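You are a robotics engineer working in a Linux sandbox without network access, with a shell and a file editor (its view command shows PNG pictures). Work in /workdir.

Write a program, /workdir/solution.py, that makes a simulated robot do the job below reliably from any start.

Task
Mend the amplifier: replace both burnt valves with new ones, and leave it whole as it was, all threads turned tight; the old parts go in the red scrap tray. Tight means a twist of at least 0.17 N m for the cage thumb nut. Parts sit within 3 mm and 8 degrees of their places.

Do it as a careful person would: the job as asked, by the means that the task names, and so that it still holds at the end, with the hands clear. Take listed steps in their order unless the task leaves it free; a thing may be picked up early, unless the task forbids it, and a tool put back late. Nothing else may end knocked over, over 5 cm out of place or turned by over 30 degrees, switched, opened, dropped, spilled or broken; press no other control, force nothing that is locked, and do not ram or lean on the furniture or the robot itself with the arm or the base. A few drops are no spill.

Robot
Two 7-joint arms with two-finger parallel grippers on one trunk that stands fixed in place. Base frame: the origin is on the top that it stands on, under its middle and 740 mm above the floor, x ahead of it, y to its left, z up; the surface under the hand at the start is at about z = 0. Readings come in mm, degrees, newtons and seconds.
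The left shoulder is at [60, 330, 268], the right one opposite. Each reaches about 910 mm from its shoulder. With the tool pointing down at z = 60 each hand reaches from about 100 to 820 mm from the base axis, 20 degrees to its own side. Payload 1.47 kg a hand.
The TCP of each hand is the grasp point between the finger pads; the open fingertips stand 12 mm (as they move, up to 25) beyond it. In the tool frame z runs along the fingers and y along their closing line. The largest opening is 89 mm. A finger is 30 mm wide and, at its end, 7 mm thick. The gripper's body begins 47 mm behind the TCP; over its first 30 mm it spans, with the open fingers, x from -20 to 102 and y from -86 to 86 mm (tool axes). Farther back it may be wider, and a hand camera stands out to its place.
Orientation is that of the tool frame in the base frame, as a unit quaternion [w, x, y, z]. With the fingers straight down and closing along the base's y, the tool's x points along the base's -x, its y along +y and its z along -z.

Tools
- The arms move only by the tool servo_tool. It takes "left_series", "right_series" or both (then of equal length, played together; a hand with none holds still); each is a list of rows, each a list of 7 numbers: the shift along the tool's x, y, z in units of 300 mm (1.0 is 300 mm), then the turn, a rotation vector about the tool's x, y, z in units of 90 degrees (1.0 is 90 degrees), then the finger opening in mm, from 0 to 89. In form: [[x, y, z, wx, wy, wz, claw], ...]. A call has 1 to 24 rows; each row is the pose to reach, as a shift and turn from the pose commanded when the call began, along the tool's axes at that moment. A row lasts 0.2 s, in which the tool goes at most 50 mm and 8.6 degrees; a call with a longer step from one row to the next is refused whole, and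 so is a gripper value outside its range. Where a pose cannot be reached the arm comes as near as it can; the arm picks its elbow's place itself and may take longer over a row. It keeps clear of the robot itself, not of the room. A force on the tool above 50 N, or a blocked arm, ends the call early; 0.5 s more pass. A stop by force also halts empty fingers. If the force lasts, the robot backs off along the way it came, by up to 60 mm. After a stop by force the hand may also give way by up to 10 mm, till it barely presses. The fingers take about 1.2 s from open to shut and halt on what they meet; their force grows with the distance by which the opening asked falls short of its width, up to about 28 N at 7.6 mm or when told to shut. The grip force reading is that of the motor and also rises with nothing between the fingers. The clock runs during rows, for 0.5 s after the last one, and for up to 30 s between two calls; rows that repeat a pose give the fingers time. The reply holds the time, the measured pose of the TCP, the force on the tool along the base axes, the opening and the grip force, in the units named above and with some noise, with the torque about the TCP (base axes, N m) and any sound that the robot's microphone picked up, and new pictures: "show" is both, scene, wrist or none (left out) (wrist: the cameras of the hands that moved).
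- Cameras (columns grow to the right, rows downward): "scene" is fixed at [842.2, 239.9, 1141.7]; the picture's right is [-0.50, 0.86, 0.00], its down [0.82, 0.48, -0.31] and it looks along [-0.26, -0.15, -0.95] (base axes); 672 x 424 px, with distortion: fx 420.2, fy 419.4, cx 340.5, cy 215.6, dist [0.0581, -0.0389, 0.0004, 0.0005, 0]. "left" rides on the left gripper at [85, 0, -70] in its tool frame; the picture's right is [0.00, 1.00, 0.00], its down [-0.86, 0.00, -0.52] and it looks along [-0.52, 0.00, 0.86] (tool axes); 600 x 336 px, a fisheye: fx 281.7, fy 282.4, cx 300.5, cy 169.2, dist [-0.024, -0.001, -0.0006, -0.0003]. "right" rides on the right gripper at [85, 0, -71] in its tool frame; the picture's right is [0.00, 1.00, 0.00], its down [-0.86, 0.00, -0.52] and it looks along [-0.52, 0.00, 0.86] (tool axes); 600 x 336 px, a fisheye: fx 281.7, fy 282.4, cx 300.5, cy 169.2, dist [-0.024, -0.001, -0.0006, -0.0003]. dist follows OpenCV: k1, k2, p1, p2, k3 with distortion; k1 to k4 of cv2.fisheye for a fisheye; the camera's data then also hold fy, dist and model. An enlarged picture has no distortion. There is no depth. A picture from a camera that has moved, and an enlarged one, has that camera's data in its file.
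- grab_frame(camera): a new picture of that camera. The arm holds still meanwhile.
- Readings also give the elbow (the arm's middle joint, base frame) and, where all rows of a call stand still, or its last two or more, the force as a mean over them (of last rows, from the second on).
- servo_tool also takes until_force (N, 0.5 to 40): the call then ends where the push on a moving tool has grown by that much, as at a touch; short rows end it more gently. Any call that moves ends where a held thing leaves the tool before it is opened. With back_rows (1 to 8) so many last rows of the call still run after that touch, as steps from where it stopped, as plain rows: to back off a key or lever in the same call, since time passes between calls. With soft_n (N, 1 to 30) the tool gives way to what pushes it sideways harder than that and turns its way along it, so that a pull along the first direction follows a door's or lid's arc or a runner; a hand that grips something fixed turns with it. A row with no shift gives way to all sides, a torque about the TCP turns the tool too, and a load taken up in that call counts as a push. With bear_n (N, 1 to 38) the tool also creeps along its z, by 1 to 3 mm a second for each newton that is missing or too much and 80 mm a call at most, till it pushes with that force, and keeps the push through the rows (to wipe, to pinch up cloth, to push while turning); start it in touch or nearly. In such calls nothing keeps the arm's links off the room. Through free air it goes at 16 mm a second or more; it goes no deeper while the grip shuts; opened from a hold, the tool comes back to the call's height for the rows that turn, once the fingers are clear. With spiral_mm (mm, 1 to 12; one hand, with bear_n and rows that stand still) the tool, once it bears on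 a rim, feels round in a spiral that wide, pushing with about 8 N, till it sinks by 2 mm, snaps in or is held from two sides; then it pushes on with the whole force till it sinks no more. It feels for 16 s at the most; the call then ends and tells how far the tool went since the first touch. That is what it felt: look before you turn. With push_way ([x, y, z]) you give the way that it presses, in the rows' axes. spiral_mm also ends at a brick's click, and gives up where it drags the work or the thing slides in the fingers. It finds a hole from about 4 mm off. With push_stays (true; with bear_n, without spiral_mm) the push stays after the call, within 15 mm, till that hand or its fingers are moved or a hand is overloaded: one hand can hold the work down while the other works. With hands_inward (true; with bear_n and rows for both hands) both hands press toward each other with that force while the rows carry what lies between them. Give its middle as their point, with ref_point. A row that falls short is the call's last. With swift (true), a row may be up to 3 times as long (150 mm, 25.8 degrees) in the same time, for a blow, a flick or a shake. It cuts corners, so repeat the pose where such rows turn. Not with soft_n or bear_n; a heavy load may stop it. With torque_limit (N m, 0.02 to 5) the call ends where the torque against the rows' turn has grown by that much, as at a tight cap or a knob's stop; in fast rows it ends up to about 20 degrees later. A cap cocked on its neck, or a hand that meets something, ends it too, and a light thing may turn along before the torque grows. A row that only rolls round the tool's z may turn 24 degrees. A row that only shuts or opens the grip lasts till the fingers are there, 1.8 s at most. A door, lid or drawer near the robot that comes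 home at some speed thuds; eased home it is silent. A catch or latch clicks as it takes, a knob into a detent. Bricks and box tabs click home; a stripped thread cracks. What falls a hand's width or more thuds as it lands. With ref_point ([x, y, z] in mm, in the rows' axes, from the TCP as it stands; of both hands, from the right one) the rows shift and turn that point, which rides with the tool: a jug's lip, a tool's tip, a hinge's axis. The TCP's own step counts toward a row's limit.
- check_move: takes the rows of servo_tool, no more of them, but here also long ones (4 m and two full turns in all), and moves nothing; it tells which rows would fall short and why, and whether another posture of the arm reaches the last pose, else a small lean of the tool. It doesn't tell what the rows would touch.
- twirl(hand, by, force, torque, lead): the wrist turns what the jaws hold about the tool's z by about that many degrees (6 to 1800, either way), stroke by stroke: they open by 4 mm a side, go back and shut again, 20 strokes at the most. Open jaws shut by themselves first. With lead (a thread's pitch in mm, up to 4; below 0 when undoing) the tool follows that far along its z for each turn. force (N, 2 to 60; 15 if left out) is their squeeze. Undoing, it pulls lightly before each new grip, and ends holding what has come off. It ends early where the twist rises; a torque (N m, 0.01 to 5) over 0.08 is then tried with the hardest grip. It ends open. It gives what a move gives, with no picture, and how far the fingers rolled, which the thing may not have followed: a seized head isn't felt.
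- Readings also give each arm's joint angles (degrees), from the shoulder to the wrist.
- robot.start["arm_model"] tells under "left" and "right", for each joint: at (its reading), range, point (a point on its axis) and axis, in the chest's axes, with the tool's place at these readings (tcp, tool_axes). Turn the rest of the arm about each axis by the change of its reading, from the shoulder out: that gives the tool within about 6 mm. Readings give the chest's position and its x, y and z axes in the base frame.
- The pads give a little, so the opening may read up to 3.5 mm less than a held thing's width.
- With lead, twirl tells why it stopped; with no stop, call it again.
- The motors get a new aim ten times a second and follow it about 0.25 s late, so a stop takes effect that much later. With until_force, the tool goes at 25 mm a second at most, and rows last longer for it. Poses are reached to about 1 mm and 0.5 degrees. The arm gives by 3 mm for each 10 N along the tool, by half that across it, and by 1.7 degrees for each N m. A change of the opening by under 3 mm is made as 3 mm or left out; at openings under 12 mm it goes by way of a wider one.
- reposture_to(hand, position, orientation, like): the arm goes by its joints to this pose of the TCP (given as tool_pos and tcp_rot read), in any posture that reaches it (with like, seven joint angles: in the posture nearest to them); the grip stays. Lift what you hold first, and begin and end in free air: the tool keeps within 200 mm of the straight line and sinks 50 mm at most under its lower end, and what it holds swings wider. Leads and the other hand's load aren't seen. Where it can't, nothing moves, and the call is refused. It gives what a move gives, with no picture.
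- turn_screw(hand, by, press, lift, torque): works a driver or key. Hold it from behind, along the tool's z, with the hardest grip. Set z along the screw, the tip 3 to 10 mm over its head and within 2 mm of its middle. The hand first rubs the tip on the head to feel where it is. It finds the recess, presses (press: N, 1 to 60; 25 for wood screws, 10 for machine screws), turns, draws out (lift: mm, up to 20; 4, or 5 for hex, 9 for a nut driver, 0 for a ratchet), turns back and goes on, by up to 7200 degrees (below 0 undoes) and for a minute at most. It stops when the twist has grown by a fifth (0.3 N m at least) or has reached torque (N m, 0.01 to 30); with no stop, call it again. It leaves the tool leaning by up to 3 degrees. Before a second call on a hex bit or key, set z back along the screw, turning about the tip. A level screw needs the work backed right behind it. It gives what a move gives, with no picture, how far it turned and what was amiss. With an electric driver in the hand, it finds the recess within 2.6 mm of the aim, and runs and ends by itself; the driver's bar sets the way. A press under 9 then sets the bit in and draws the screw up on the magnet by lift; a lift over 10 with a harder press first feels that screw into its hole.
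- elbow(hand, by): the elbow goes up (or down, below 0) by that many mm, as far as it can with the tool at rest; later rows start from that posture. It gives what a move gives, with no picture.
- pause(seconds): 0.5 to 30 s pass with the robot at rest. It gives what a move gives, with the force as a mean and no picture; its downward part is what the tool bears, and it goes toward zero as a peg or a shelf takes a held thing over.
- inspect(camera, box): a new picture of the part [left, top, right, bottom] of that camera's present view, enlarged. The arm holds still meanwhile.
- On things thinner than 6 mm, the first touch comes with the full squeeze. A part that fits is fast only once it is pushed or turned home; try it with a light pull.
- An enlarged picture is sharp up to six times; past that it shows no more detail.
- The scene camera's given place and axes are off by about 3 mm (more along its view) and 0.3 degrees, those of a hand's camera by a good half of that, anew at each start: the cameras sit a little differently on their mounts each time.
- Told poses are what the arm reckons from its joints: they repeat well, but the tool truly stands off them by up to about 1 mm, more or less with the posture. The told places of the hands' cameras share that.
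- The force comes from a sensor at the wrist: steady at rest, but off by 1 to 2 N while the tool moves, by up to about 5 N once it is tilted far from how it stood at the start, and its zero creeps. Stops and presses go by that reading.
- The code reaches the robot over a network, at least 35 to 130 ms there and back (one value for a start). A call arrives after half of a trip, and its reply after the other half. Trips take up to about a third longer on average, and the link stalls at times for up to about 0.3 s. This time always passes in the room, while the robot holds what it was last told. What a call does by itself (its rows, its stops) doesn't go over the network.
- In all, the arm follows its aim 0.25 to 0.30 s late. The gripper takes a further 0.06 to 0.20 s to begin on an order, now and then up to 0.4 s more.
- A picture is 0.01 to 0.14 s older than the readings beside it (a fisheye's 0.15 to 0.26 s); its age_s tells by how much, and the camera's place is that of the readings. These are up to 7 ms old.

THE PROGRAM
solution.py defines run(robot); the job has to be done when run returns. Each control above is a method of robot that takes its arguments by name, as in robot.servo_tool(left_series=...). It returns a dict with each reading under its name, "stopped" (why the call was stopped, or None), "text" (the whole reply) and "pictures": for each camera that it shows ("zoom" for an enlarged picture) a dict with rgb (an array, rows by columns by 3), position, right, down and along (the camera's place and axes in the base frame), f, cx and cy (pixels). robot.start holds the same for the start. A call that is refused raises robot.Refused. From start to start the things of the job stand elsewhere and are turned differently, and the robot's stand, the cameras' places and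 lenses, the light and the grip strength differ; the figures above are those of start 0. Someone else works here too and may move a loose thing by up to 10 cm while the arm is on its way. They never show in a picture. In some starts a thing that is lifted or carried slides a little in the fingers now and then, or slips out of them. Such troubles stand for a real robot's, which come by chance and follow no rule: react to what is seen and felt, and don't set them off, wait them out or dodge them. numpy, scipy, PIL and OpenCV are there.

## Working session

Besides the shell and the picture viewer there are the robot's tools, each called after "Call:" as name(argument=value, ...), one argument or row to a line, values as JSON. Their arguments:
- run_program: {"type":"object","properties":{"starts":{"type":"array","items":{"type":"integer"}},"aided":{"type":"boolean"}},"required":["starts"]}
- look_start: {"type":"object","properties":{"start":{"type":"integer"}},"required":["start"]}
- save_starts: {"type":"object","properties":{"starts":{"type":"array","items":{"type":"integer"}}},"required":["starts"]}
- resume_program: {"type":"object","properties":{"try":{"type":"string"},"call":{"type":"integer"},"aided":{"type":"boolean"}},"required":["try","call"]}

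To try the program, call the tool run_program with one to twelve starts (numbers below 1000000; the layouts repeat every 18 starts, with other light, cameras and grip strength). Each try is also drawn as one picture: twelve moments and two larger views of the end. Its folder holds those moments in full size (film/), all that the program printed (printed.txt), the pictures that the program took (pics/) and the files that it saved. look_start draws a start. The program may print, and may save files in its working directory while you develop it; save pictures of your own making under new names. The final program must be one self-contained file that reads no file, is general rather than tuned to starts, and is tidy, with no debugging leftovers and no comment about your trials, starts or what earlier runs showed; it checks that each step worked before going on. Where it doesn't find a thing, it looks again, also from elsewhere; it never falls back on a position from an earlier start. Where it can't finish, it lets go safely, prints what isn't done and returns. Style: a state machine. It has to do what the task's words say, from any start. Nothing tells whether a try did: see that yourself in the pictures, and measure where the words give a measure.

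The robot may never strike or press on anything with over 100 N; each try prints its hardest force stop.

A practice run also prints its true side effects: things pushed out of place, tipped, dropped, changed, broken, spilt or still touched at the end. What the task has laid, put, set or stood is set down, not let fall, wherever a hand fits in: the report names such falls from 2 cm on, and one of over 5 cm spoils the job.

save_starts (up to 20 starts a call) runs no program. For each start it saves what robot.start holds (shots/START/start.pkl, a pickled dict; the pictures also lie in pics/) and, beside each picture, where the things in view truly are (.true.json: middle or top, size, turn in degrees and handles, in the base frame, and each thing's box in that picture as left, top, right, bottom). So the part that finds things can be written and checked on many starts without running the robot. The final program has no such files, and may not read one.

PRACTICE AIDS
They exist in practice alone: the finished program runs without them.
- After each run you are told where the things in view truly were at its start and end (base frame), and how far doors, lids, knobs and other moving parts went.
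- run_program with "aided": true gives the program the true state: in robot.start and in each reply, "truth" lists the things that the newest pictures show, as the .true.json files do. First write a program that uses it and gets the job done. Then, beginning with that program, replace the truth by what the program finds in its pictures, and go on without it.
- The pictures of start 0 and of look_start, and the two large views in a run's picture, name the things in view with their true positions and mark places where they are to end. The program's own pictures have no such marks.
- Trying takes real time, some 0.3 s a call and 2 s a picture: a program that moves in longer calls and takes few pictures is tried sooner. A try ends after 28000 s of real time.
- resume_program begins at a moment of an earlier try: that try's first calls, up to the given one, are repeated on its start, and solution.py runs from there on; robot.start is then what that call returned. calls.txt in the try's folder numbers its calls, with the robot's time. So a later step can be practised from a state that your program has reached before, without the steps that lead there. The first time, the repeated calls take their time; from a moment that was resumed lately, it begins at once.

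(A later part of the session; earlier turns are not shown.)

```bash
cd /workdir; cat src/b_arm.py src/d_fit.py
```

```text
# ---------------------------------------------------------------- arms

class Setback(Exception):
    """A step did not work."""


class Kinematics:
    """One arm's joint chain, from the model that the robot gives at the start."""

    def __init__(self, model, chest):
        self.rest = np.array(model["at"], float)
        self.low, self.high = np.array(model["range"], float).T
        self.points = chest(model["point"])
        self.axes = np.array([unit(chest.R @ a) for a in model["axis"]])
        u, _, vt = np.linalg.svd(chest.R @ np.array(model["tool_axes"]).T)
        self.tool = Pose(chest(model["tcp"]), u @ vt)
        self.shoulder = self.points[0]

    def forward(self, joints):
        """The tool's pose, and each joint's point and axis."""
        turns = Rotation.from_rotvec(self.axes * np.radians(joints - self.rest)[:, None]).as_matrix()
        p, R = np.zeros(3), np.eye(3)
        points, axes = np.empty((7, 3)), np.empty((7, 3))
        for i in range(7):
            points[i], axes[i] = p + R @ self.points[i], R @ self.axes[i]
            R = R @ turns[i]
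            p = points[i] - R @ self.points[i]
        return Pose(p, R) * self.tool, points, axes

    def solve(self, pose, seed, margin=4.0):
        """Joint angles near the seed, the elbow a little higher, that reach the pose; or None.

        The last joint is left free."""
        joints = np.array(seed, float)
        low, high = np.r_[self.low[:6] + margin, -720], np.r_[self.high[:6] - margin, 720]
        joints[2] -= 0.1 * wrap(joints[2], 180)
        for _ in range(40):
            tool, points, axes = self.forward(joints)
            error = np.r_[(pose.p - tool.p) / 300, np.radians(rotvec(pose.R @ tool.R.T))]
            if norm(error) < 3e-3:
                return joints
            J = np.vstack([np.cross(axes, tool.p - points).T / 300, axes.T])
            error *= min(1.0, 0.4 / norm(error))
            for _ in range(2):
                step = J.T @ np.linalg.solve(J @ J.T + (1e-4 + 0.02 * norm(error)) * np.eye(6), error)
                J = J * (np.where(step > 0, high - joints, joints - low) > 0.01)
            joints = np.clip(joints + np.degrees(step), low, high)
        return None


def fingertip(opening):
    """How far the fingertips stand beyond the TCP."""
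    return math.sqrt(55 ** 2 - (opening / 2 - 9) ** 2) - 29.3


def gripper_points(opening):
    """Points on the skin of the gripper and its camera, in the tool frame."""
    pad, tip = opening / 2, fingertip(opening)
    finger = [(pad, tip), (pad + 3.5, tip), (pad, tip - 10), (pad, tip - 25)]
    finger += [(pad + 7 + 0.4 * back, tip - back) for back in (0, 2.5, 5, 8, 11, 15, 20, 28, 38, 50, 61)]
    points = [(x, side * y, z) for y, z in finger for side in (-1, 1) for x in (-15, -7.5, 0, 7.5, 15)]
    points += [(x, y * (pad + 41), -47) for x in (-20, -7, 7, 20) for y in np.linspace(-1, 1, 11)]
    points += [(38 * math.cos(a), 58 * math.sin(a), z) for a in np.arange(16) * math.pi / 8 for z in (-78, -115, -150)]
    points += [(x, y, -47) for x in np.linspace(32, 102, 7) for y in (-26, -13, 0, 13, 26)]
    return np.array(points + [(102, y, z) for y in (-26, 0, 26) for z in (-70, -95)])


class Arm:
    """One hand: its readings, the pose it was last told, and its moves."""

    def __init__(self, link, side):
        self.link, self.side = link, side
        start = link.latest
        chest = Pose(start["chest position"], np.array(start["chest axes"]).T)
        self.chain = Kinematics(start["arm_model"][side], chest)
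        self.aim = self.pose
        self.claw = min(89.0, self.opening)
        self.camera = self.load = None

    def reading(self, name):
        return np.array(self.link.latest[f"{self.side}_{name}"], float)

    @property
    def pose(self):
        w, x, y, z = self.reading("tcp_rot")
        return Pose(self.reading("tool_pos"), Rotation.from_quat([x, y, z, w]).as_matrix())

    @property
    def joints(self):
        return self.reading("joint angles")

    @property
    def force(self):
        return self.reading("wrist_force")

    @property
    def torque(self):
        return self.reading("wrist_torque")

    @property
    def opening(self):
        return float(self.reading("opening"))

    def finger_boxes(self):
        tool, pad, tip = self.pose, self.opening / 2, fingertip(self.opening)
        return [item for side in (-1, 1) for item in (
            box(tool, (-16, 16), (side * (pad - 0.5), side * (pad + 10)), (tip - 40, tip + 1)),
            box(tool, (-18, 18), (side * (pad + 2), side * (pad + 38)), (-60, tip - 30)))]

    def shape(self, with_camera=True):
        """Boxes round the arm as it stands."""
        tool, points = self.pose, self.chain.forward(self.joints)[1]
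        boxes = [rod(points[a], points[b], radius) for a, b, radius in ((0, 2, 68), (3, 4, 85), (4, 6, 56))]
        boxes += [rod(points[0] * (1, 1, 0), points[0], 65), box(tool, (-38, 38), (-60, 60), (-150, -55))]
        return boxes + self.finger_boxes() + ([box(tool, (30, 104), (-30, 30), (-120, -47))] if with_camera else [])

    def play(self, steps, **options):
        """Runs (pose, opening) rows. Returns why the call was stopped, or None."""
        for first in range(0, len(steps), 24):
            part, rows, roll = steps[first:first + 24], [], np.zeros(3)
            for pose, claw in part:
                shift = self.aim.inverse() * pose
                w = rotvec(shift.R)
                if norm(w) > 1e-6 and norm(w - roll) > 180:
                    w = w - 360 * unit(w)
                roll = w
                rows.append([*map(float, shift.p / 300), *map(float, w / 90), float(claw)])
            stopped = self.link.call("servo_tool", **{f"{self.side}_series": rows}, **options)["stopped"]
            way = [self.aim] + [pose for pose, _ in part]
            self.aim, self.claw = part[-1]
            distance, angle = self.aim.gap(self.pose)
            if stopped and "row's line" in stopped:
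                self.aim = self.nearest_on(way)
            elif stopped or distance > 15 or angle > 5 or "bear_n" in options:
                self.aim = self.pose
            if stopped:
                return stopped
        return None

    def nearest_on(self, way):
        """The pose on a chain of rows that is nearest to the measured one."""
        here = self.pose
        poses = [a.toward(b, share) for a, b in zip(way, way[1:]) for share in np.linspace(0, 1, 41)]
        return min(poses, key=lambda pose: math.hypot(*pose.gap(here)))

    def line(self, start, end, claw, step=45.0, twist=8.0):
        distance, angle = start.gap(end)
        count = max(1, math.ceil(distance / step), math.ceil(angle / twist))
        return [(start.toward(end, k / count), claw) for k in range(1, count + 1)]

    def go(self, *poses, claw=None, step=45.0, twist=8.0, rest=0, **options):
        """Moves through the poses on straight lines."""
        claw = self.claw if claw is None else claw
        steps, start = [], self.aim
        for pose in poses:
            steps += self.line(start, pose, claw, step, twist)
            start = pose
        return self.play(steps + steps[-1:] * rest, **options)

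    def forearm_gap(self, joints, boxes):
        """How near the middle line of forearm and wrist comes to these boxes."""
        points = self.chain.forward(joints)[1]
        return distance_to(boxes, np.linspace(points[3], points[4], 8)).min()

    def course(self, goal, start, joints, boxes):
        """The poses on a straight way to the goal and the joint angles at its end, or None.

        It rolls the way round that keeps the wrist off its stop, never lets the wrist straighten out, and keeps the
        forearm off the boxes."""
        swing = unit(np.cross(start.R[:, 2], goal.R[:, 2])) * angle_between(start.R[:, 2], goal.R[:, 2])
        roll = rotvec((from_rotvec(swing) @ start.R).T @ goal.R)[2]

        def way(twist):
            count = max(1, math.ceil(norm(goal.p - start.p) / 45), math.ceil(abs(twist) / 20 + norm(swing) / 10))
            return [Pose(start.p + s * (goal.p - start.p), from_rotvec(s * swing) @ start.R @ turn(EZ, s * twist))
                    for s in np.arange(1, count + 1) / count]

        least_bend, least_gap = min(18.0, joints[5]), min(95.0, self.forearm_gap(joints, boxes) - 3)
        for pose in way(roll)[-1::-2][::-1]:
            joints = self.chain.solve(pose, joints)
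            if joints is None or joints[5] < least_bend or self.forearm_gap(joints, boxes) < least_gap:
                return None
        tool, _, axes = self.chain.forward(joints)
        roll += (wrap(joints[6]) - joints[6]) * np.sign(axes[6] @ tool.R[:, 2])
        joints[6] = wrap(joints[6])
        return (way(roll), joints) if abs(joints[6]) < self.chain.high[6] else None

    def settle(self, goal, within=0.3, tries=3):
        """Trims the aim until the measured pose is the goal."""
        for _ in range(tries):
            here = self.pose
            distance, angle = here.gap(goal)
            if distance < within and angle < 0.3:
                break
            self.go(Pose(self.aim.p + goal.p - here.p, goal.R @ here.R.T @ self.aim.R))

    def grip(self, claw, rest=0):
        self.play([(self.aim, claw)] * (1 + rest))
        return self.opening

    def rolls(self, start, degrees, claw, advance=0.0, twist=23.5):
        count = max(1, math.ceil(abs(degrees) / twist))
        return [(start * Pose(EZ * advance * k / count, turn(EZ, degrees * k / count)), claw)
                for k in range(1, count + 1)]

    def roll_room(self):
        """How far the wrist can roll about the tool's z: (back, forth), the first one negative."""
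        tool, _, axes = self.chain.forward(self.joints)
        ends = np.sign(axes[6] @ tool.R[:, 2]) * (vec(self.chain.low[6], self.chain.high[6]) - self.joints[6])
        return ends.min(), ends.max()


class Link:
    """The robot's controls, with the newest readings kept."""

    def __init__(self, robot):
        self.robot, self.latest = robot, dict(robot.start)

    def call(self, control, **arguments):
        reply = getattr(self.robot, control)(**arguments)
        self.latest.update(reply)
        return reply


# ---------------------------------------------------------------- fitting outlines to pictures
# An outline is a table with a row for each edge point: place (3), tangent (3), outward way (3) and shade,
# which is 1 where the inner side is the darker one, -1 where it is the lighter one and 0 where either may be.

def edge_rows(places, tangents, outward, shade):
    rows = np.empty((len(places), 10))
    rows[:, :3], rows[:, 3:6], rows[:, 6:9], rows[:, 9] = places, tangents, outward, shade
    return rows


def straight_edge(a, b, outward, shade=0, count=12):
    share = (np.arange(count)[:, None] + 0.5) / count
    a, b = np.asarray(a, float), np.asarray(b, float)
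    return edge_rows(a + share * (b - a), unit(b - a), outward, shade)


def round_edge(centre, radius, shade=0, count=48):
    a = np.arange(count) * 2 * math.pi / count
    radial = np.column_stack([np.cos(a), np.sin(a), np.zeros(count)])
    return edge_rows(centre + radius * radial, np.cross(EZ, radial), radial, shade)


def oblong_edge(x0, x1, y0, y1, z, shade=0, spacing=6.0):
    corners = [vec(x0, y0, z), vec(x1, y0, z), vec(x1, y1, z), vec(x0, y1, z)]
    return np.vstack([straight_edge(a, b, np.cross(unit(b - a), EZ), shade, max(4, int(norm(b - a) / spacing)))
                      for a, b in zip(corners, corners[1:] + corners[:1])])


def lathe_edges(profile, eye, shade=0, spacing=1.5):
    """The silhouette of a convex turned body, given by (height, radius) pairs, seen from the eye."""
    side, reach = math.atan2(eye[1], eye[0]), math.hypot(eye[0], eye[1])
    rows, limits = [], [0.0 if eye[2] > profile[0][0] else math.pi]
    for (z0, r0), (z1, r1) in zip(profile, profile[1:]):
        cosine = (r0 + (r1 - r0) * (eye[2] - z0) / (z1 - z0)) / max(reach, 1e-6)
        limits.append(math.acos(np.clip(cosine, -1, 1)))
        if abs(cosine) < 1:
            for a in (side + limits[-1], side - limits[-1]):
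                radial = vec(math.cos(a), math.sin(a), 0)
                rows.append(straight_edge(radial * r0 + EZ * z0, radial * r1 + EZ * z1,
                                          unit(radial * (z1 - z0) - EZ * (r1 - r0)), shade,
                                          max(1, int(math.hypot(z1 - z0, r1 - r0) / spacing))))
    limits.append(0.0 if eye[2] < profile[-1][0] else math.pi)
    for (z, r), below, above in zip(profile, limits, limits[1:]):
        rim = round_edge(EZ * z, r, shade, max(8, int(2 * math.pi * r / spacing)))
        off = np.arccos(np.clip(rim[:, 6:8] @ vec(math.cos(side), math.sin(side)), -1, 1))
        rim[:, 6:9] = rim[:, :3] - EZ * (profile[0][0] + profile[-1][0]) / 2
        rows.append(rim[(off > min(below, above)) & (off < max(below, above))])
    return np.vstack(rows)


class Fit:
    """A fitted pose; support is the share of the outline in view that lies on an edge."""

    def __init__(self, pose, support, seen):
        self.pose, self.support, self.seen = pose, support, seen


def crossings(view, outline, pose, screens):
    """An outline's points in sight: their places, pixels, outward ways in the picture and shades; and how many it has."""
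    rows = outline(pose.inverse()(view.pose.p))
    total = len(rows)
    rows = rows[view.sees(pose(rows[:, :3]) + 4 * unit(view.pose.p - pose.p), screens)[1]]
    places = pose(rows[:, :3])
    uv = view.project(places)
    across = (view.project(places + 0.1 * rows[:, 3:6] @ pose.R.T) - uv)[:, ::-1] * [1, -1]
    across /= np.linalg.norm(across, axis=1, keepdims=True) + 1e-12
    across *= np.sign(np.sum(across * (view.project(places + 0.1 * rows[:, 6:9] @ pose.R.T) - uv), 1, keepdims=True))
    return places, uv, across, rows[:, 9], total


def edge_layers(view, point, reach, faint=0.05):
    """For 16 ways, and then for 8 of either shade: how strong an edge runs across it within that reach of each pixel."""
    scale = view.scale(point)
    blur = max(0.8, 0.35 * scale)
    image = view.softened(blur).mean(-1)
    gx, gy = (cv2.Sobel(image, -1, *order) * blur / 4 for order in ((1, 0), (0, 1)))
    size = np.hypot(gx, gy) + 1e-6
    disc = cv2.getStructuringElement(cv2.MORPH_ELLIPSE, (2 * max(1, round(reach * scale)) + 1,) * 2)
    layers = [cv2.dilate(size / (size + faint) * ramp((gx * math.cos(a) + gy * math.sin(a)) / size, 0.85, 0.96), disc)
              for a in np.arange(16) * math.pi / 8]
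    return np.array(layers + [np.maximum(layers[k], layers[k + 8]) for k in range(8)])


def scan_outline(views, outline, poses, shifts, reach, screens):
    """How well the outline lies on edges for each pose moved by each shift."""
    sums, counts = np.zeros((len(poses), len(shifts))), np.zeros((len(poses), 1))
    for view in views:
        layers = edge_layers(view, poses[0].p, reach)
        for k, pose in enumerate(poses):
            places, uv, across, shade, total = crossings(view, outline, pose, screens)
            way = np.rint(np.arctan2(across[:, 1], across[:, 0]) * 8 / math.pi).astype(int)
            layer = np.where(shade == 0, 16 + way % 8, (way + 8 * (shade < 0)) % 16)
            slopes = np.stack([view.project(places + axis) - uv for axis in (EX, EY, EZ)])
            u, v = np.moveaxis(np.clip(uv + np.tensordot(shifts, slopes, 1) + 0.5, 0, view.size - 1).astype(int), -1, 0)
            sums[k] += layers[layer, v, u].sum(1) + 0.25 * (total - len(uv))
            counts[k] += total
    return sums / counts


def edge_profiles(views, outline, pose, frame, reach, screens):
    """Edge strength across each outline point, and how each moves with shifts along and turns about the frame's axes."""
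    steps = np.linspace(-reach, reach, 61)
    strengths, slopes, total = [], [], 0
    for view in views:
        places, uv, across, shade, count = crossings(view, outline, pose, screens)
        total += count
        if not len(uv):
            continue
        along, shade = across[:, ::-1] * [1, -1], shade[:, None]
        scale = view.scale(pose.p)
        blur = max(0.9, scale * reach / 30)
        image = view.softened(blur)
        spots = uv[:, None] + across[:, None] * (steps * scale)[:, None]
        slope = sum(sample(image, spots + (blur * across + k * along)[:, None])
                    - sample(image, spots + (k * along - blur * across)[:, None]) for k in (-2, 0, 2)) / 3
        either = np.linalg.norm(slope, axis=-1) / math.sqrt(3)
        strength = np.where(shade == 0, either, np.maximum(0, slope.mean(-1) * shade))
        strengths.append(strength * view.within(spots))
        motions = [np.broadcast_to(axis, places.shape) for axis in frame.R.T]
        motions += [np.cross(axis, places - frame.p) * math.radians(1) for axis in frame.R.T]
        slopes.append(np.column_stack([np.sum((view.project(places + 0.1 * m) - uv) * across, 1) * 10 / scale
                                       for m in motions]))
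    if not strengths:
        return steps, np.zeros((0, 61)), np.zeros((0, 6)), total
    return steps, np.vstack(strengths), np.vstack(slopes), total


def fit_outline(views, outline, pose, slack, screens=(), frame=None, faint=0.05, fine=0.5):
    """Moves a pose until its outline lies on the pictures' edges.

    slack is how far off the pose may be: shifts along and turns about its own axes or the frame's, 0 for what is known."""
    slack, screens, frame = np.array(slack, float), list(screens), frame or pose
    body = frame.inverse() * pose
    random, moved = np.random.default_rng(0), np.zeros(6)
    fine = max(fine, 1.5 / max(view.scale(pose.p) for view in views))
    reach = max(1.5 * slack[:3].max(), 2 * fine)
    while True:
        steps, strength, J, total = edge_profiles(views, outline, frame * body, frame, reach, screens)
        if len(J) < 12:
            return Fit(pose, 0.0, 0.0)
        worth = strength / (strength + faint)
        spread = slack * min(1.0, reach / (1.5 * slack[:3].max()))
        mean, root = np.zeros(6), np.diag(spread * 0.6)
        for _ in range(10):
            trials = mean + random.standard_normal((500, 6)) @ root.T
            trials[0] = mean
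            cells = np.clip(np.rint((trials @ J.T) / reach * 30 + 30).astype(int), 0, 60)
            merit = worth[np.arange(len(J)), cells].mean(1)
            merit -= 0.01 * np.sum(((moved + trials) / np.maximum(slack, 1e-6)) ** 2, 1)
            best = trials[np.argsort(-merit)[:40]]
            root = np.linalg.cholesky(np.cov(best.T) * 1.2 + 0.1 * root @ root.T + 1e-14 * np.eye(6))
            mean = best.mean(0)
        moved += mean
        frame = frame * Pose(mean[:3], from_rotvec(mean[3:]))
        if reach <= 3 * fine:
            break
        reach = max(reach / 2.5, 3 * fine)
    free = slack > 0
    for _ in range(3):
        steps, strength, J, total = edge_profiles(views, outline, frame * body, frame, 2 * fine, screens)
        if len(J) < 12:
            return Fit(pose, 0.0, 0.0)
        peaks = np.argmax(strength * np.exp(-0.5 * (steps / (2 * fine)) ** 2), 1)
        peak, offset = strength[np.arange(len(J)), peaks], steps[peaks]
        prior, change = np.diag((0.3 * fine / slack[free]) ** 2), np.zeros(free.sum())
        for _ in range(8):
            error = offset - J[:, free] @ change
            weight = (peak / (peak + faint)) ** 2 / (1 + (error / (0.5 * fine)) ** 2) ** 2
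            normal = J[:, free].T @ (weight[:, None] * J[:, free]) + prior
            change = np.linalg.solve(normal, J[:, free].T @ (weight * offset) - prior @ moved[free])
        step = np.zeros(6)
        step[free] = change
        moved += step
        frame = frame * Pose(step[:3], from_rotvec(step[3:]))
    return Fit(frame * body, float(np.mean((peak > 0.6 * faint) & (np.abs(error) < fine))), len(J) / total)


def mount_error(views, outline, pose, slack, height, screens=()):
    """How far a hand's camera sits off its told place, from a level outline at that height seen from several sides."""
    rows, places = [np.hstack([np.zeros((3, 2)), 0.05 * np.eye(3)])], [np.zeros(3)]
    for view in views:
        fit = fit_outline([view], outline, pose, slack, screens)
        if fit.support < 0.45:
            return None
        ray = fit.pose(EZ * height) - view.pose.p
        rows.append(np.hstack([np.eye(2), np.outer(ray[:2] / ray[2], view.tool.R[2]) - view.tool.R[:2]]))
        places.append(fit.pose.p[:2])
    error = np.linalg.lstsq(np.vstack(rows), np.concatenate(places), rcond=None)[0][2:]
    return error if norm(error) < 9 else None
```

```bash
cd /workdir; cat src/g_room.py; cat src/dev.py lab.py t11.py
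```

```text
# ---------------------------------------------------------------- the table's state, and room to move in

FLOOR_STEP = 6.0
EXTENTS = {"nut": (both(12.5), both(12.5), (0, NUT_HEIGHT)),
           "cage": (both(84), both(26), (0, CAGE_HEIGHT)),
           "valve": (both(14), both(14), (VALVE_TIP, VALVE_TOP))}
# For each kind of part: its outline, and the height and radius of a ball that holds what shows of it.
LOOKS = {"nut": (nut_outline, NUT_HEIGHT, 26), "cage": (cage_outline, CAGE_HEIGHT, 95), "valve": (valve_outline, 0, 48)}
PATTERNS = {"nut": (nut_pattern, [0]), "cage": (cage_pattern, np.arange(0, 180, 4)), "valve": (base_pattern, [0])}
ON_SEAT = ("fitted", "started", "mended")


class Part:
    """A nut, the cage or a valve.

    Its state is fitted (on its seat, to come off), held, loose, stray (a nut on top of something), standing (a valve
    on end), missing, lost, scrapped, started (a nut on its thread) or mended (on its seat for good). rise is how far
    it stands above its seat, pose where it was last known to be, hold its pose in the frame of the tool that has it."""

    def __init__(self, kind, name, state, seat=None):
        self.kind, self.name, self.state, self.seat = kind, name, state, seat
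        self.pose = self.hold = self.width = None
        self.rise, self.misses, self.rolls = 0.0, 0, 0

    def box(self, pose):
        return box(pose, *EXTENTS[self.kind])

    def points(self, pose):
        _, low, high = self.box(pose)
        return pose(low + (high - low) * BOX_LATTICE)


class Room:
    """Where everything stands."""

    def __init__(self):
        self.amplifier = self.tray = self.block = self.leaflet = None
        self.floor = self.floor_cells = None
        self.posts = [flat_pose(x, 0, 0, CAGE_TOP) for x in both(POST_X)]
        self.nuts = [Part("nut", "thumb nut", "fitted", seat) for seat in self.posts]
        self.cage = Part("cage", "cage", "fitted", flat_pose(0, 0, 0, DECK))
        self.sockets = [flat_pose(x, 0, -90, SEATED_HEIGHT) for x in both(SOCKET_X)]
        self.burnt = [Part("valve", "burnt valve", "fitted", seat) for seat in self.sockets]
        self.new = [Part("valve", "new valve", "missing") for _ in self.sockets]
        self.parts = self.nuts + [self.cage] + self.burnt + self.new

    def where(self, part):
        """The pose of a part that is in no hand, or None."""
        if part.state in ON_SEAT:
            return self.amplifier and (self.amplifier * part.seat).moved(EZ * part.rise)
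        return None if part.state in ("held", "missing", "lost") else part.pose

    def free_seats(self, part):
        """The empty seats that would take the part."""
        seats = {"nut": self.posts, "cage": [self.cage.seat], "valve": self.sockets}[part.kind]
        return [seat for seat in seats if not any(other.seat is seat and other.state in ON_SEAT for other in self.parts)]

    def in_tray(self, point):
        return bool(np.all(np.abs(self.tray.inverse()(point)[:2]) < (66, 91)))

    def part_boxes(self, without=None):
        return [part.box(self.where(part)) for part in self.parts if part is not without and self.where(part)]

    def boxes(self, without=None):
        things = ((self.amplifier, amplifier_boxes), (self.tray, tray_boxes), (self.block, block_boxes),
                  (self.leaflet, leaflet_boxes))
        return [item for pose, shape in things if pose for item in shape(pose)] + self.part_boxes(without)

    def boxes_above(self, height, without=None):
        return [item for item in self.boxes(without) if max(item[0](np.array(item[1:]))[:, 2]) > height]

    def clearance(self, poses, points, without=None):
        """For each tool pose, how near its points come to a thing or the table."""
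        world = np.array([pose(points) for pose in poses])
        low, high = world.min((0, 1)), world.max((0, 1))
        middle = ((low + high) / 2)[None]
        near = [item for item in self.boxes(without) if distance_to([item], middle)[0] < norm(high - low) / 2 + 40]
        return np.minimum(distance_to(near, world), world[..., 2]).min(1)

    def furnish(self, views):
        """Finds the amplifier, the tray, the valve block and the leaflet. Tells whether all were found."""
        plan, caged = Plan(views, (520, 0), (320, 600), 6.0), self.cage.state in ON_SEAT
        self.leaflet = Plan(views, (300, 0), (220, 450), 6.0).locate(LEAFLET_PATTERN, np.arange(40, 140, 3))[0][1]
        things = (("amplifier", AMPLIFIER_PATTERN + (cage_pattern(DECK) if caged else []), 360, amplifier_outline(caged)),
                  ("tray", TRAY_PATTERN, 180, tray_outline), ("block", BLOCK_PATTERN, 180, block_outline))
        for name, pattern, yaws, outline in things:
            for merit, guess in plan.locate(pattern, np.arange(0, yaws, 4), 2, 100):
                fits = [(fit_outline([view], outline, guess, [9, 9, 0, 0, 0, 5], fine=1.0), view) for view in views[-4:]]
                fits = [(fit.support * fit.seen + (0.3 if view.tool else 0), fit.pose) for fit, view in fits
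                        if fit.support * fit.seen > 0.4]
                if fits and merit > 0.2:
                    setattr(self, name, max(fits, key=lambda fit: fit[0])[1])
                    break
            else:
                return False
        return True

    def map_floor(self, views):
        """Notes where bare table shows between the things that stand on it."""
        plan = Plan(views, (500, 0), (400, 650), FLOOR_STEP, self.boxes())
        match, seen = plan.tints(0.0, "table")
        bare = ndimage.binary_closing((match * seen).sum(0) > 0.4 * seen.sum(0), iterations=1)
        cells = plan.cells(0.0)
        corners = [pose(low + (high - low) * BOX_LATTICE) for pose, low, high in self.boxes()]
        corners = np.vstack(corners + [[(60, 330, 0), (60, -330, 0)]])[:, :2]
        between = spatial.Delaunay(corners).find_simplex(cells[..., :2]) >= 0
        self.floor, self.floor_cells = bare & ndimage.binary_dilation(between, iterations=5), cells

    def vacate(self, part, pose):
        """Notes that a part has left that place."""
        self.floor |= distance_to([part.box(pose)], self.floor_cells + EZ * 10) < 25

    def floor_room(self, reserved=()):
        """A function that tells how far bare table reaches round each of some points."""
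        bare, corner = self.floor.copy(), self.floor_cells[0, 0]
        for lift in (3, 25):
            bare &= distance_to(self.boxes() + list(reserved), self.floor_cells + EZ * lift) > FLOOR_STEP / 2
        room = ndimage.distance_transform_edt(np.pad(bare, 1))[1:-1, 1:-1] * FLOOR_STEP
        return lambda points: ndimage.map_coordinates(room, np.moveaxis(points - corner, -1, 0)[:2] / FLOOR_STEP, order=1)

    def floor_under(self, point):
        """The height of the level surface on which a thing with its middle there rests."""
        floors = [floor for floor in (TRAY_FLOOR, BLOCK_HEIGHT, DECK, TRANSFORMER_TOP, CAGE_TOP)
                  if floor < point[2] - 5 and self.bears(vec(point[0], point[1], floor))]
        return max(floors, default=0.0)

    def bears(self, point):
        """Whether that point lies on an open, level surface."""
        things = self.boxes(self.cage) if self.cage.state not in ON_SEAT else self.boxes()
        below, above = distance_to(things, np.array([point - EZ, point + 1.2 * EZ]))
        return above > 0 and (point[2] == 0 or below < 0)

    def likely_places(self, kind, views, centre, half):
        """Where the views may show a loose part of that kind, the likeliest first: poses on the floors under them."""
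        pattern, yaws = PATTERNS[kind]
        places = []
        for floor in (0.0,) if kind == "cage" else (0.0, TRAY_FLOOR, BLOCK_HEIGHT, DECK, TRANSFORMER_TOP, CAGE_TOP):
            plan = Plan(views, centre, half, 3.0 if kind == "nut" else 4.0, self.boxes_above(max(floor + 5, 35)))
            for merit, pose in plan.locate(pattern(floor), yaws, 20, 30):
                if merit > 0.1 and self.bears(pose.p + EZ * floor):
                    places.append((merit - max(0, norm(pose.p - plan.centre) - 120) / 600, pose.moved(EZ * floor)))
        return [pose for _, pose in sorted(places, key=lambda place: -place[0])]


def valve_grips(valve):
    """Ways to take a valve that lies or leans: (cost, use, tool pose, the valve's width there).

    The use is passing for a firm grip that leaves the top free for the other hand, else firm or pinch."""
    upright = Pose(valve.p, axes_from(valve.R[:, 2], EZ))
    slope = 90 - angle_between(valve.R[:, 2], EZ)
    pitches = (0,) if slope < 10 else (slope, slope - 15, slope + 15, slope - 30)
    grips = []
    for along, tilt, depth, pitch, side in itertools.product((-22, -18, -14, -6, 4, 12, 20), range(-32, 33, 8),
                                                             (12, 9, 6, 3, 0), pitches, (1, -1)):
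        width = 32 if along < 0 else 29
        axes = turn(EZ, tilt) @ turn(EY, -pitch) @ axes_from(-EX, -side * EZ)
        tool = upright * Pose(EZ * along, axes).advanced(depth - fingertip(width))
        use = "pinch" if depth < 6 else "passing" if side > 0 and pitch == 0 and along <= -14 else "firm"
        cost = abs(tilt) / 12 + (12 - depth) / 3 + abs(along + 18) / 8 + abs(pitch - slope) / 15
        grips.append((cost, use, tool, width))
    return grips




# ---- development only
import time, pickle, os, json, sys, glob, io, traceback
_call = Link.call
def note(*a):
    with open('trace.txt', 'a') as f: print(*a, file=f)
def _traced(self, control, **k):
    t = time.time()
    r = _call(self, control, **k)
    self.n = getattr(self, 'n', 0) + 1
    hs = [h for h in HANDS if h + '_series' in k or k.get('hand') == h]
    s = f"#{self.n} t={self.latest['time_s']:.1f} ({time.time()-t:.0f}r) {control[:5]}"
    for h in hs:
        L = self.latest
        s += f" {h[0]}[{len(k.get(h+'_series',[]))}] {L[h+'_tool_pos']} F{L[h+'_wrist_force']} T{L[h+'_wrist_torque']} op {L[h+'_opening']}/{L[h+'_grip_force']} j7 {L[h+'_joint angles'][6]}".replace(', ', ',')
    s += ''.join(f' {a}={b}' for a, b in k.items() if a in ('until_force', 'bear_n', 'spiral_mm', 'torque_limit'))
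    ex = [l[:260] for l in r['text'].split('\n') if l and not l.startswith(('left_', 'right_', 'chest', 'time_s', 'left joints', 'right joints', 'truth'))]
    if control in ('inspect', 'grab_frame'):
        key = 'zoom' if control == 'inspect' else k['camera']
        s += ' ' + k['camera']; ex = []
        pickle.dump({'pic': r['pictures'][key], 'camera': k['camera'], 'error': {h: a.camera.error for h, a in JOB[0].scene.arms.items()},
                     'state': {a: b for a, b in self.latest.items() if a not in ('pictures', 'arm_model')}}, open(f'p{self.n:03d}.pkl', 'wb'))
    note(s, *[e.replace('the force on the tool changed by as much as was asked; the commanded pose now lies on the row\'s line, as far along as the tool got', 'FORCE') for e in ex])
    return r
Link.call = _traced
JOB = []
def P(p): return f"{p.p.round(1).tolist()} yaw {p.yaw:.1f} z{p.R[:,2].round(3).tolist()}".replace(', ', ',')
_fit = fit_outline
def fit_outline(views, outline, pose, slack, *a, **k):
    f = _fit(views, outline, pose, slack, *a, **k)
    who = sys._getframe(1).f_code.co_name
    if who not in ('fit_loose_valve', '<genexpr>'):
        note(f"     fit {who} {outline.__name__} sup {f.support:.2f} seen {f.seen:.2f} moved {(f.pose.p-pose.p).round(1).tolist()} {pose.gap(f.pose)[1]:.1f}deg -> {P(f.pose)}")
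    return f
def _logged(name, show):
    inner = globals()[name]
    def outer(*a, **k):
        r = inner(*a, **k); note('     ', name, show(r)); return r
    globals()[name] = outer
_logged('mount_error', lambda r: None if r is None else r.round(2))
_logged('stripe_turned', lambda r: f"{P(r[0])} clarity {r[1]:.2f}")
_logged('fit_loose_valve', lambda r: f"{r[0]:.2f} {P(r[1])}")
_logged('looks_burnt', str)
_likely = Room.likely_places
def _likely2(self, *a):
    r = _likely(self, *a); note('      likely', a[0], [p.p.round().astype(int).tolist() for p in r[:8]]); return r
Room.likely_places = _likely2
class _Pick(pickle.Pickler):
    def persistent_id(self, o): return 'robot' if o is JOB[0].link.robot else None
    def reducer_override(self, o):
        if isinstance(o, type) and o.__name__ in ('Job', 'Link', 'Room', 'Hand', 'Part', 'Pose', 'Camera', 'View', 'Kinematics'):
            return eval, (f"__import__('builtins').LIB['{o.__name__}']",)
        return NotImplemented
def load_job(path, robot):
    import builtins; builtins.LIB = globals()
    class U(pickle.Unpickler):
        def persistent_load(self, i): return robot
    return U(open(path, 'rb')).load()
_step = Job.step
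def _stepped(self, state):
    JOB[:] = [self]
    if state not in ('choose', 'use_load'):
        n = getattr(self.link, 'n', 0)
        for v in [self.scene.lens, self.left.camera.lens, self.right.camera.lens]: v.blurred = {}
        _Pick(open(f'ck_{n:03d}_{state}.pkl', 'wb')).dump((self, state))
        note(f'== {state} (call {n}) real {time.time()-T0:.0f}s', [p.state for p in self.room.parts])
        tr = [(t['name'][:9], t.get('centre'), t['yaw'], t.get('tilt')) for t in self.link.latest.get('truth', []) if t['name'] in ('new valve', 'cage thumb nut', 'valve cage', 'burnt valve', 'valve block')]
        if tr: note('     truth', str(tr).replace('.0', '').replace(', ', ','))
    if state in STOP_AT and getattr(self.link, 'n', 0) > N0[0]: print('stopping at', state); return None
    k = sum(self.setbacks.values())
    nxt = _step(self, state)
    if sum(self.setbacks.values()) > k:
        note('!! SETBACK', state)
        if sum(self.setbacks.values()) - N0[1] >= MAX_SETBACKS: return None
    return nxt
Job.step = _stepped
T0 = time.time(); STOP_AT = (); RESUME = None; MAX_SETBACKS = 1; N0 = [0, 0]
_run = run
def run(robot):
    if not RESUME:
        pickle.dump(dict(robot.start), open('start.pkl', 'wb'))
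        job, state = Job(robot), 'survey'
        while state:
            state = job.step(state); state = globals().get('HOOK', lambda j, s: s)(job, state)
        return
    job, state = load_job(glob.glob('/workdir/runs/' + RESUME + '*')[0], robot)
    job.link.latest.update(robot.start); N0[:] = job.link.n, sum(job.setbacks.values()); JOB[:] = [job]
    state = globals().get('FIX', lambda j, s: s)(job, state)
    while state:
        state = job.step(state); state = globals().get('HOOK', lambda j, s: s)(job, state)
import glob,pickle,sys,json,time,os
def use(*names):
    g=globals()
    for n in names: exec(compile(open(f'/workdir/src/{n}.py').read(),n,'exec'),g)
use(*[os.path.basename(f)[:-3] for f in sorted(glob.glob('/workdir/src/[a-z]_*.py'))])
MODEL=pickle.load(open('/workdir/shots/0/start.pkl','rb'))['arm_model']
def rundir(run): return sorted(glob.glob(f'/workdir/runs/{run}*'))[0]
def rec(run,n): return pickle.load(open(rundir(run)+f'/p{n:03d}.pkl','rb'))
def pics(run): return sorted(int(os.path.basename(f)[1:-4]) for f in glob.glob(rundir(run)+'/p[0-9]*.pkl'))
class Fake:
    def __init__(s,state): s.start=dict(state); s.start.setdefault('arm_model',MODEL)
def arms_of(state):
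    link=Link(Fake(state)); return {h:Arm(link,h) for h in HANDS}
def mkview(pic,cam,state):
    arms=arms_of(state); own=arms.get(cam)
    v=View(pic,own.pose if own else None,[b for a in arms.values() for b in a.shape(with_camera=a is not own)]); v.cam=cam
    return v
GREY={}
def view(run,n):
    d=rec(run,n); v=mkview(d['pic'],d['camera'],d['state'])
    if run not in GREY:
        try: GREY[run]={c:w.grey for c,w in start(run)[1].items()}
        except Exception: GREY[run]={c:np.full(3,130.) for c in ('scene','left','right')}
    v.grey=GREY[run][d['camera']]; return v
def truth(run,n): return rec(run,n)['state'].get('truth',[])
def ortho(v,A,z,xr,yr,res=0.25,tick=10):
    xs=np.arange(xr[0],xr[1],res); ys=np.arange(yr[1],yr[0],-res)
    X,Y=np.meshgrid(xs,ys); P=A(np.stack([X,Y,np.full_like(X,z)],-1))
    im=sample(v.rgb,v.project(P))[:,:,::-1].copy()
    for x in range(int(math.ceil(xr[0]/tick))*tick,int(xr[1]),tick):
        u=int((x-xr[0])/res); cv2.line(im,(u,0),(u,6),(0,255,0),1)
        if x%(2*tick)==0: cv2.putText(im,str(x),(u-10,18),0,.35,(0,255,0),1)
    for y in range(int(math.ceil(yr[0]/tick))*tick,int(yr[1]),tick):
        u=int((yr[1]-y)/res); cv2.line(im,(0,u),(6,u),(0,255,0),1)
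        if y%(2*tick)==0: cv2.putText(im,str(y),(8,u+4),0,.35,(0,255,0),1)
    return im
def grid(out,ims,cols,scale=1):
    rows=[]
    if scale!=1: ims=[cv2.resize(i,None,fx=scale,fy=scale,interpolation=cv2.INTER_AREA if scale<1 else cv2.INTER_CUBIC) for i in ims]
    for k in range(0,len(ims),cols):
        r=ims[k:k+cols]; h=max(i.shape[0] for i in r)
        rows.append(np.hstack([cv2.copyMakeBorder(i,0,h-i.shape[0]+2,0,2,0) for i in r]))
    w=max(r.shape[1] for r in rows)
    cv2.imwrite(out,np.vstack([cv2.copyMakeBorder(r,0,0,0,w-r.shape[1],0) for r in rows]))
def dots(v,P,im=None,col=(0,255,0),r=14):
    im=v.rgb[:,:,::-1].copy() if im is None else im
    for u in v.project(P):
        if np.all(np.abs(u)<5000): cv2.circle(im,(int(round(u[0]*16)),int(round(u[1]*16))),r,col,-1,cv2.LINE_AA,4)
    return im
def draw(v,outline,pose,im=None,col=(0,255,0),screens=()):
    P=pose(outline(pose.inverse()(v.pose.p))[:,:3])
    return dots(v,P[~hidden_by(list(screens)+v.screens,v.pose.p,P)],im,col)
def wire(v,boxes,im=None,col=(0,255,255)):
    im=v.rgb[:,:,::-1].copy() if im is None else im
    for pose,lo,hi in boxes:
        for ax in range(3):
            o=[k for k in range(3) if k!=ax]
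            for a in (lo,hi):
                for b in (lo,hi):
                    P=np.zeros((12,3)); P[:,ax]=np.linspace(lo[ax],hi[ax],12); P[:,o[0]]=a[o[0]]; P[:,o[1]]=b[o[1]]
                    P=pose(P); P=P[(P-v.pose.p)@v.pose.R[:,2]>5]
                    if len(P)>1: cv2.polylines(im,[np.clip(v.project(P),-5000,5000).astype(np.int32)],False,col,1,cv2.LINE_AA)
    return im
def start(s):
    d=pickle.load(open(f'/workdir/shots/{s}/start.pkl' if isinstance(s,int) else rundir(s)+'/start.pkl','rb'))
    V={c:mkview(p,c,d) for c,p in d['pictures'].items()}
    for v in V.values(): v.grey=v.table_grey()
    if not isinstance(s,int): return d,V,d.get('truth')
    T=[]
    for c in V:
        for t in json.load(open(f'/workdir/shots/{s}/pics/000_{c}.true.json'))['things']:
            if not any(u['name']==t['name'] and u.get('centre')==t.get('centre') for u in T): T.append(t)
    return d,V,T
def tr(T,name): return [t for t in T if t['name']==name]
RUNS=['011_start22','011_start30']+[f'012_start{s}' for s in (49,52,53,50,46,43,38,42)]
def load_ck(path):
    import builtins; builtins.LIB=globals()
    class U(pickle.Unpickler):
        def persistent_load(self,i): return None
    return U(open(glob.glob('/workdir/runs/'+path+'*')[0],'rb')).load()
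from lab import *
import lab
def cview(run,n):
    d=rec(run,n); v=view(run,n); return v.placed(v.pose.moved(v.tool.R@d['error'][d['camera']])) if d['camera']!='scene' else v
if __name__=='__main__':
  ims=[]; run='013_start3'
  for n in (99,116,168,209):
    n=min(pics(run),key=lambda k:abs(k-n)); v=cview(run,n); v.screens=[]
    H=v.tool*Pose((0,0,32),axes_from(-EZ,EX)); ims.append(draw(v,valve_outline,H)); print(n)
  grid('v/a.png',ims,2,1.5)
```

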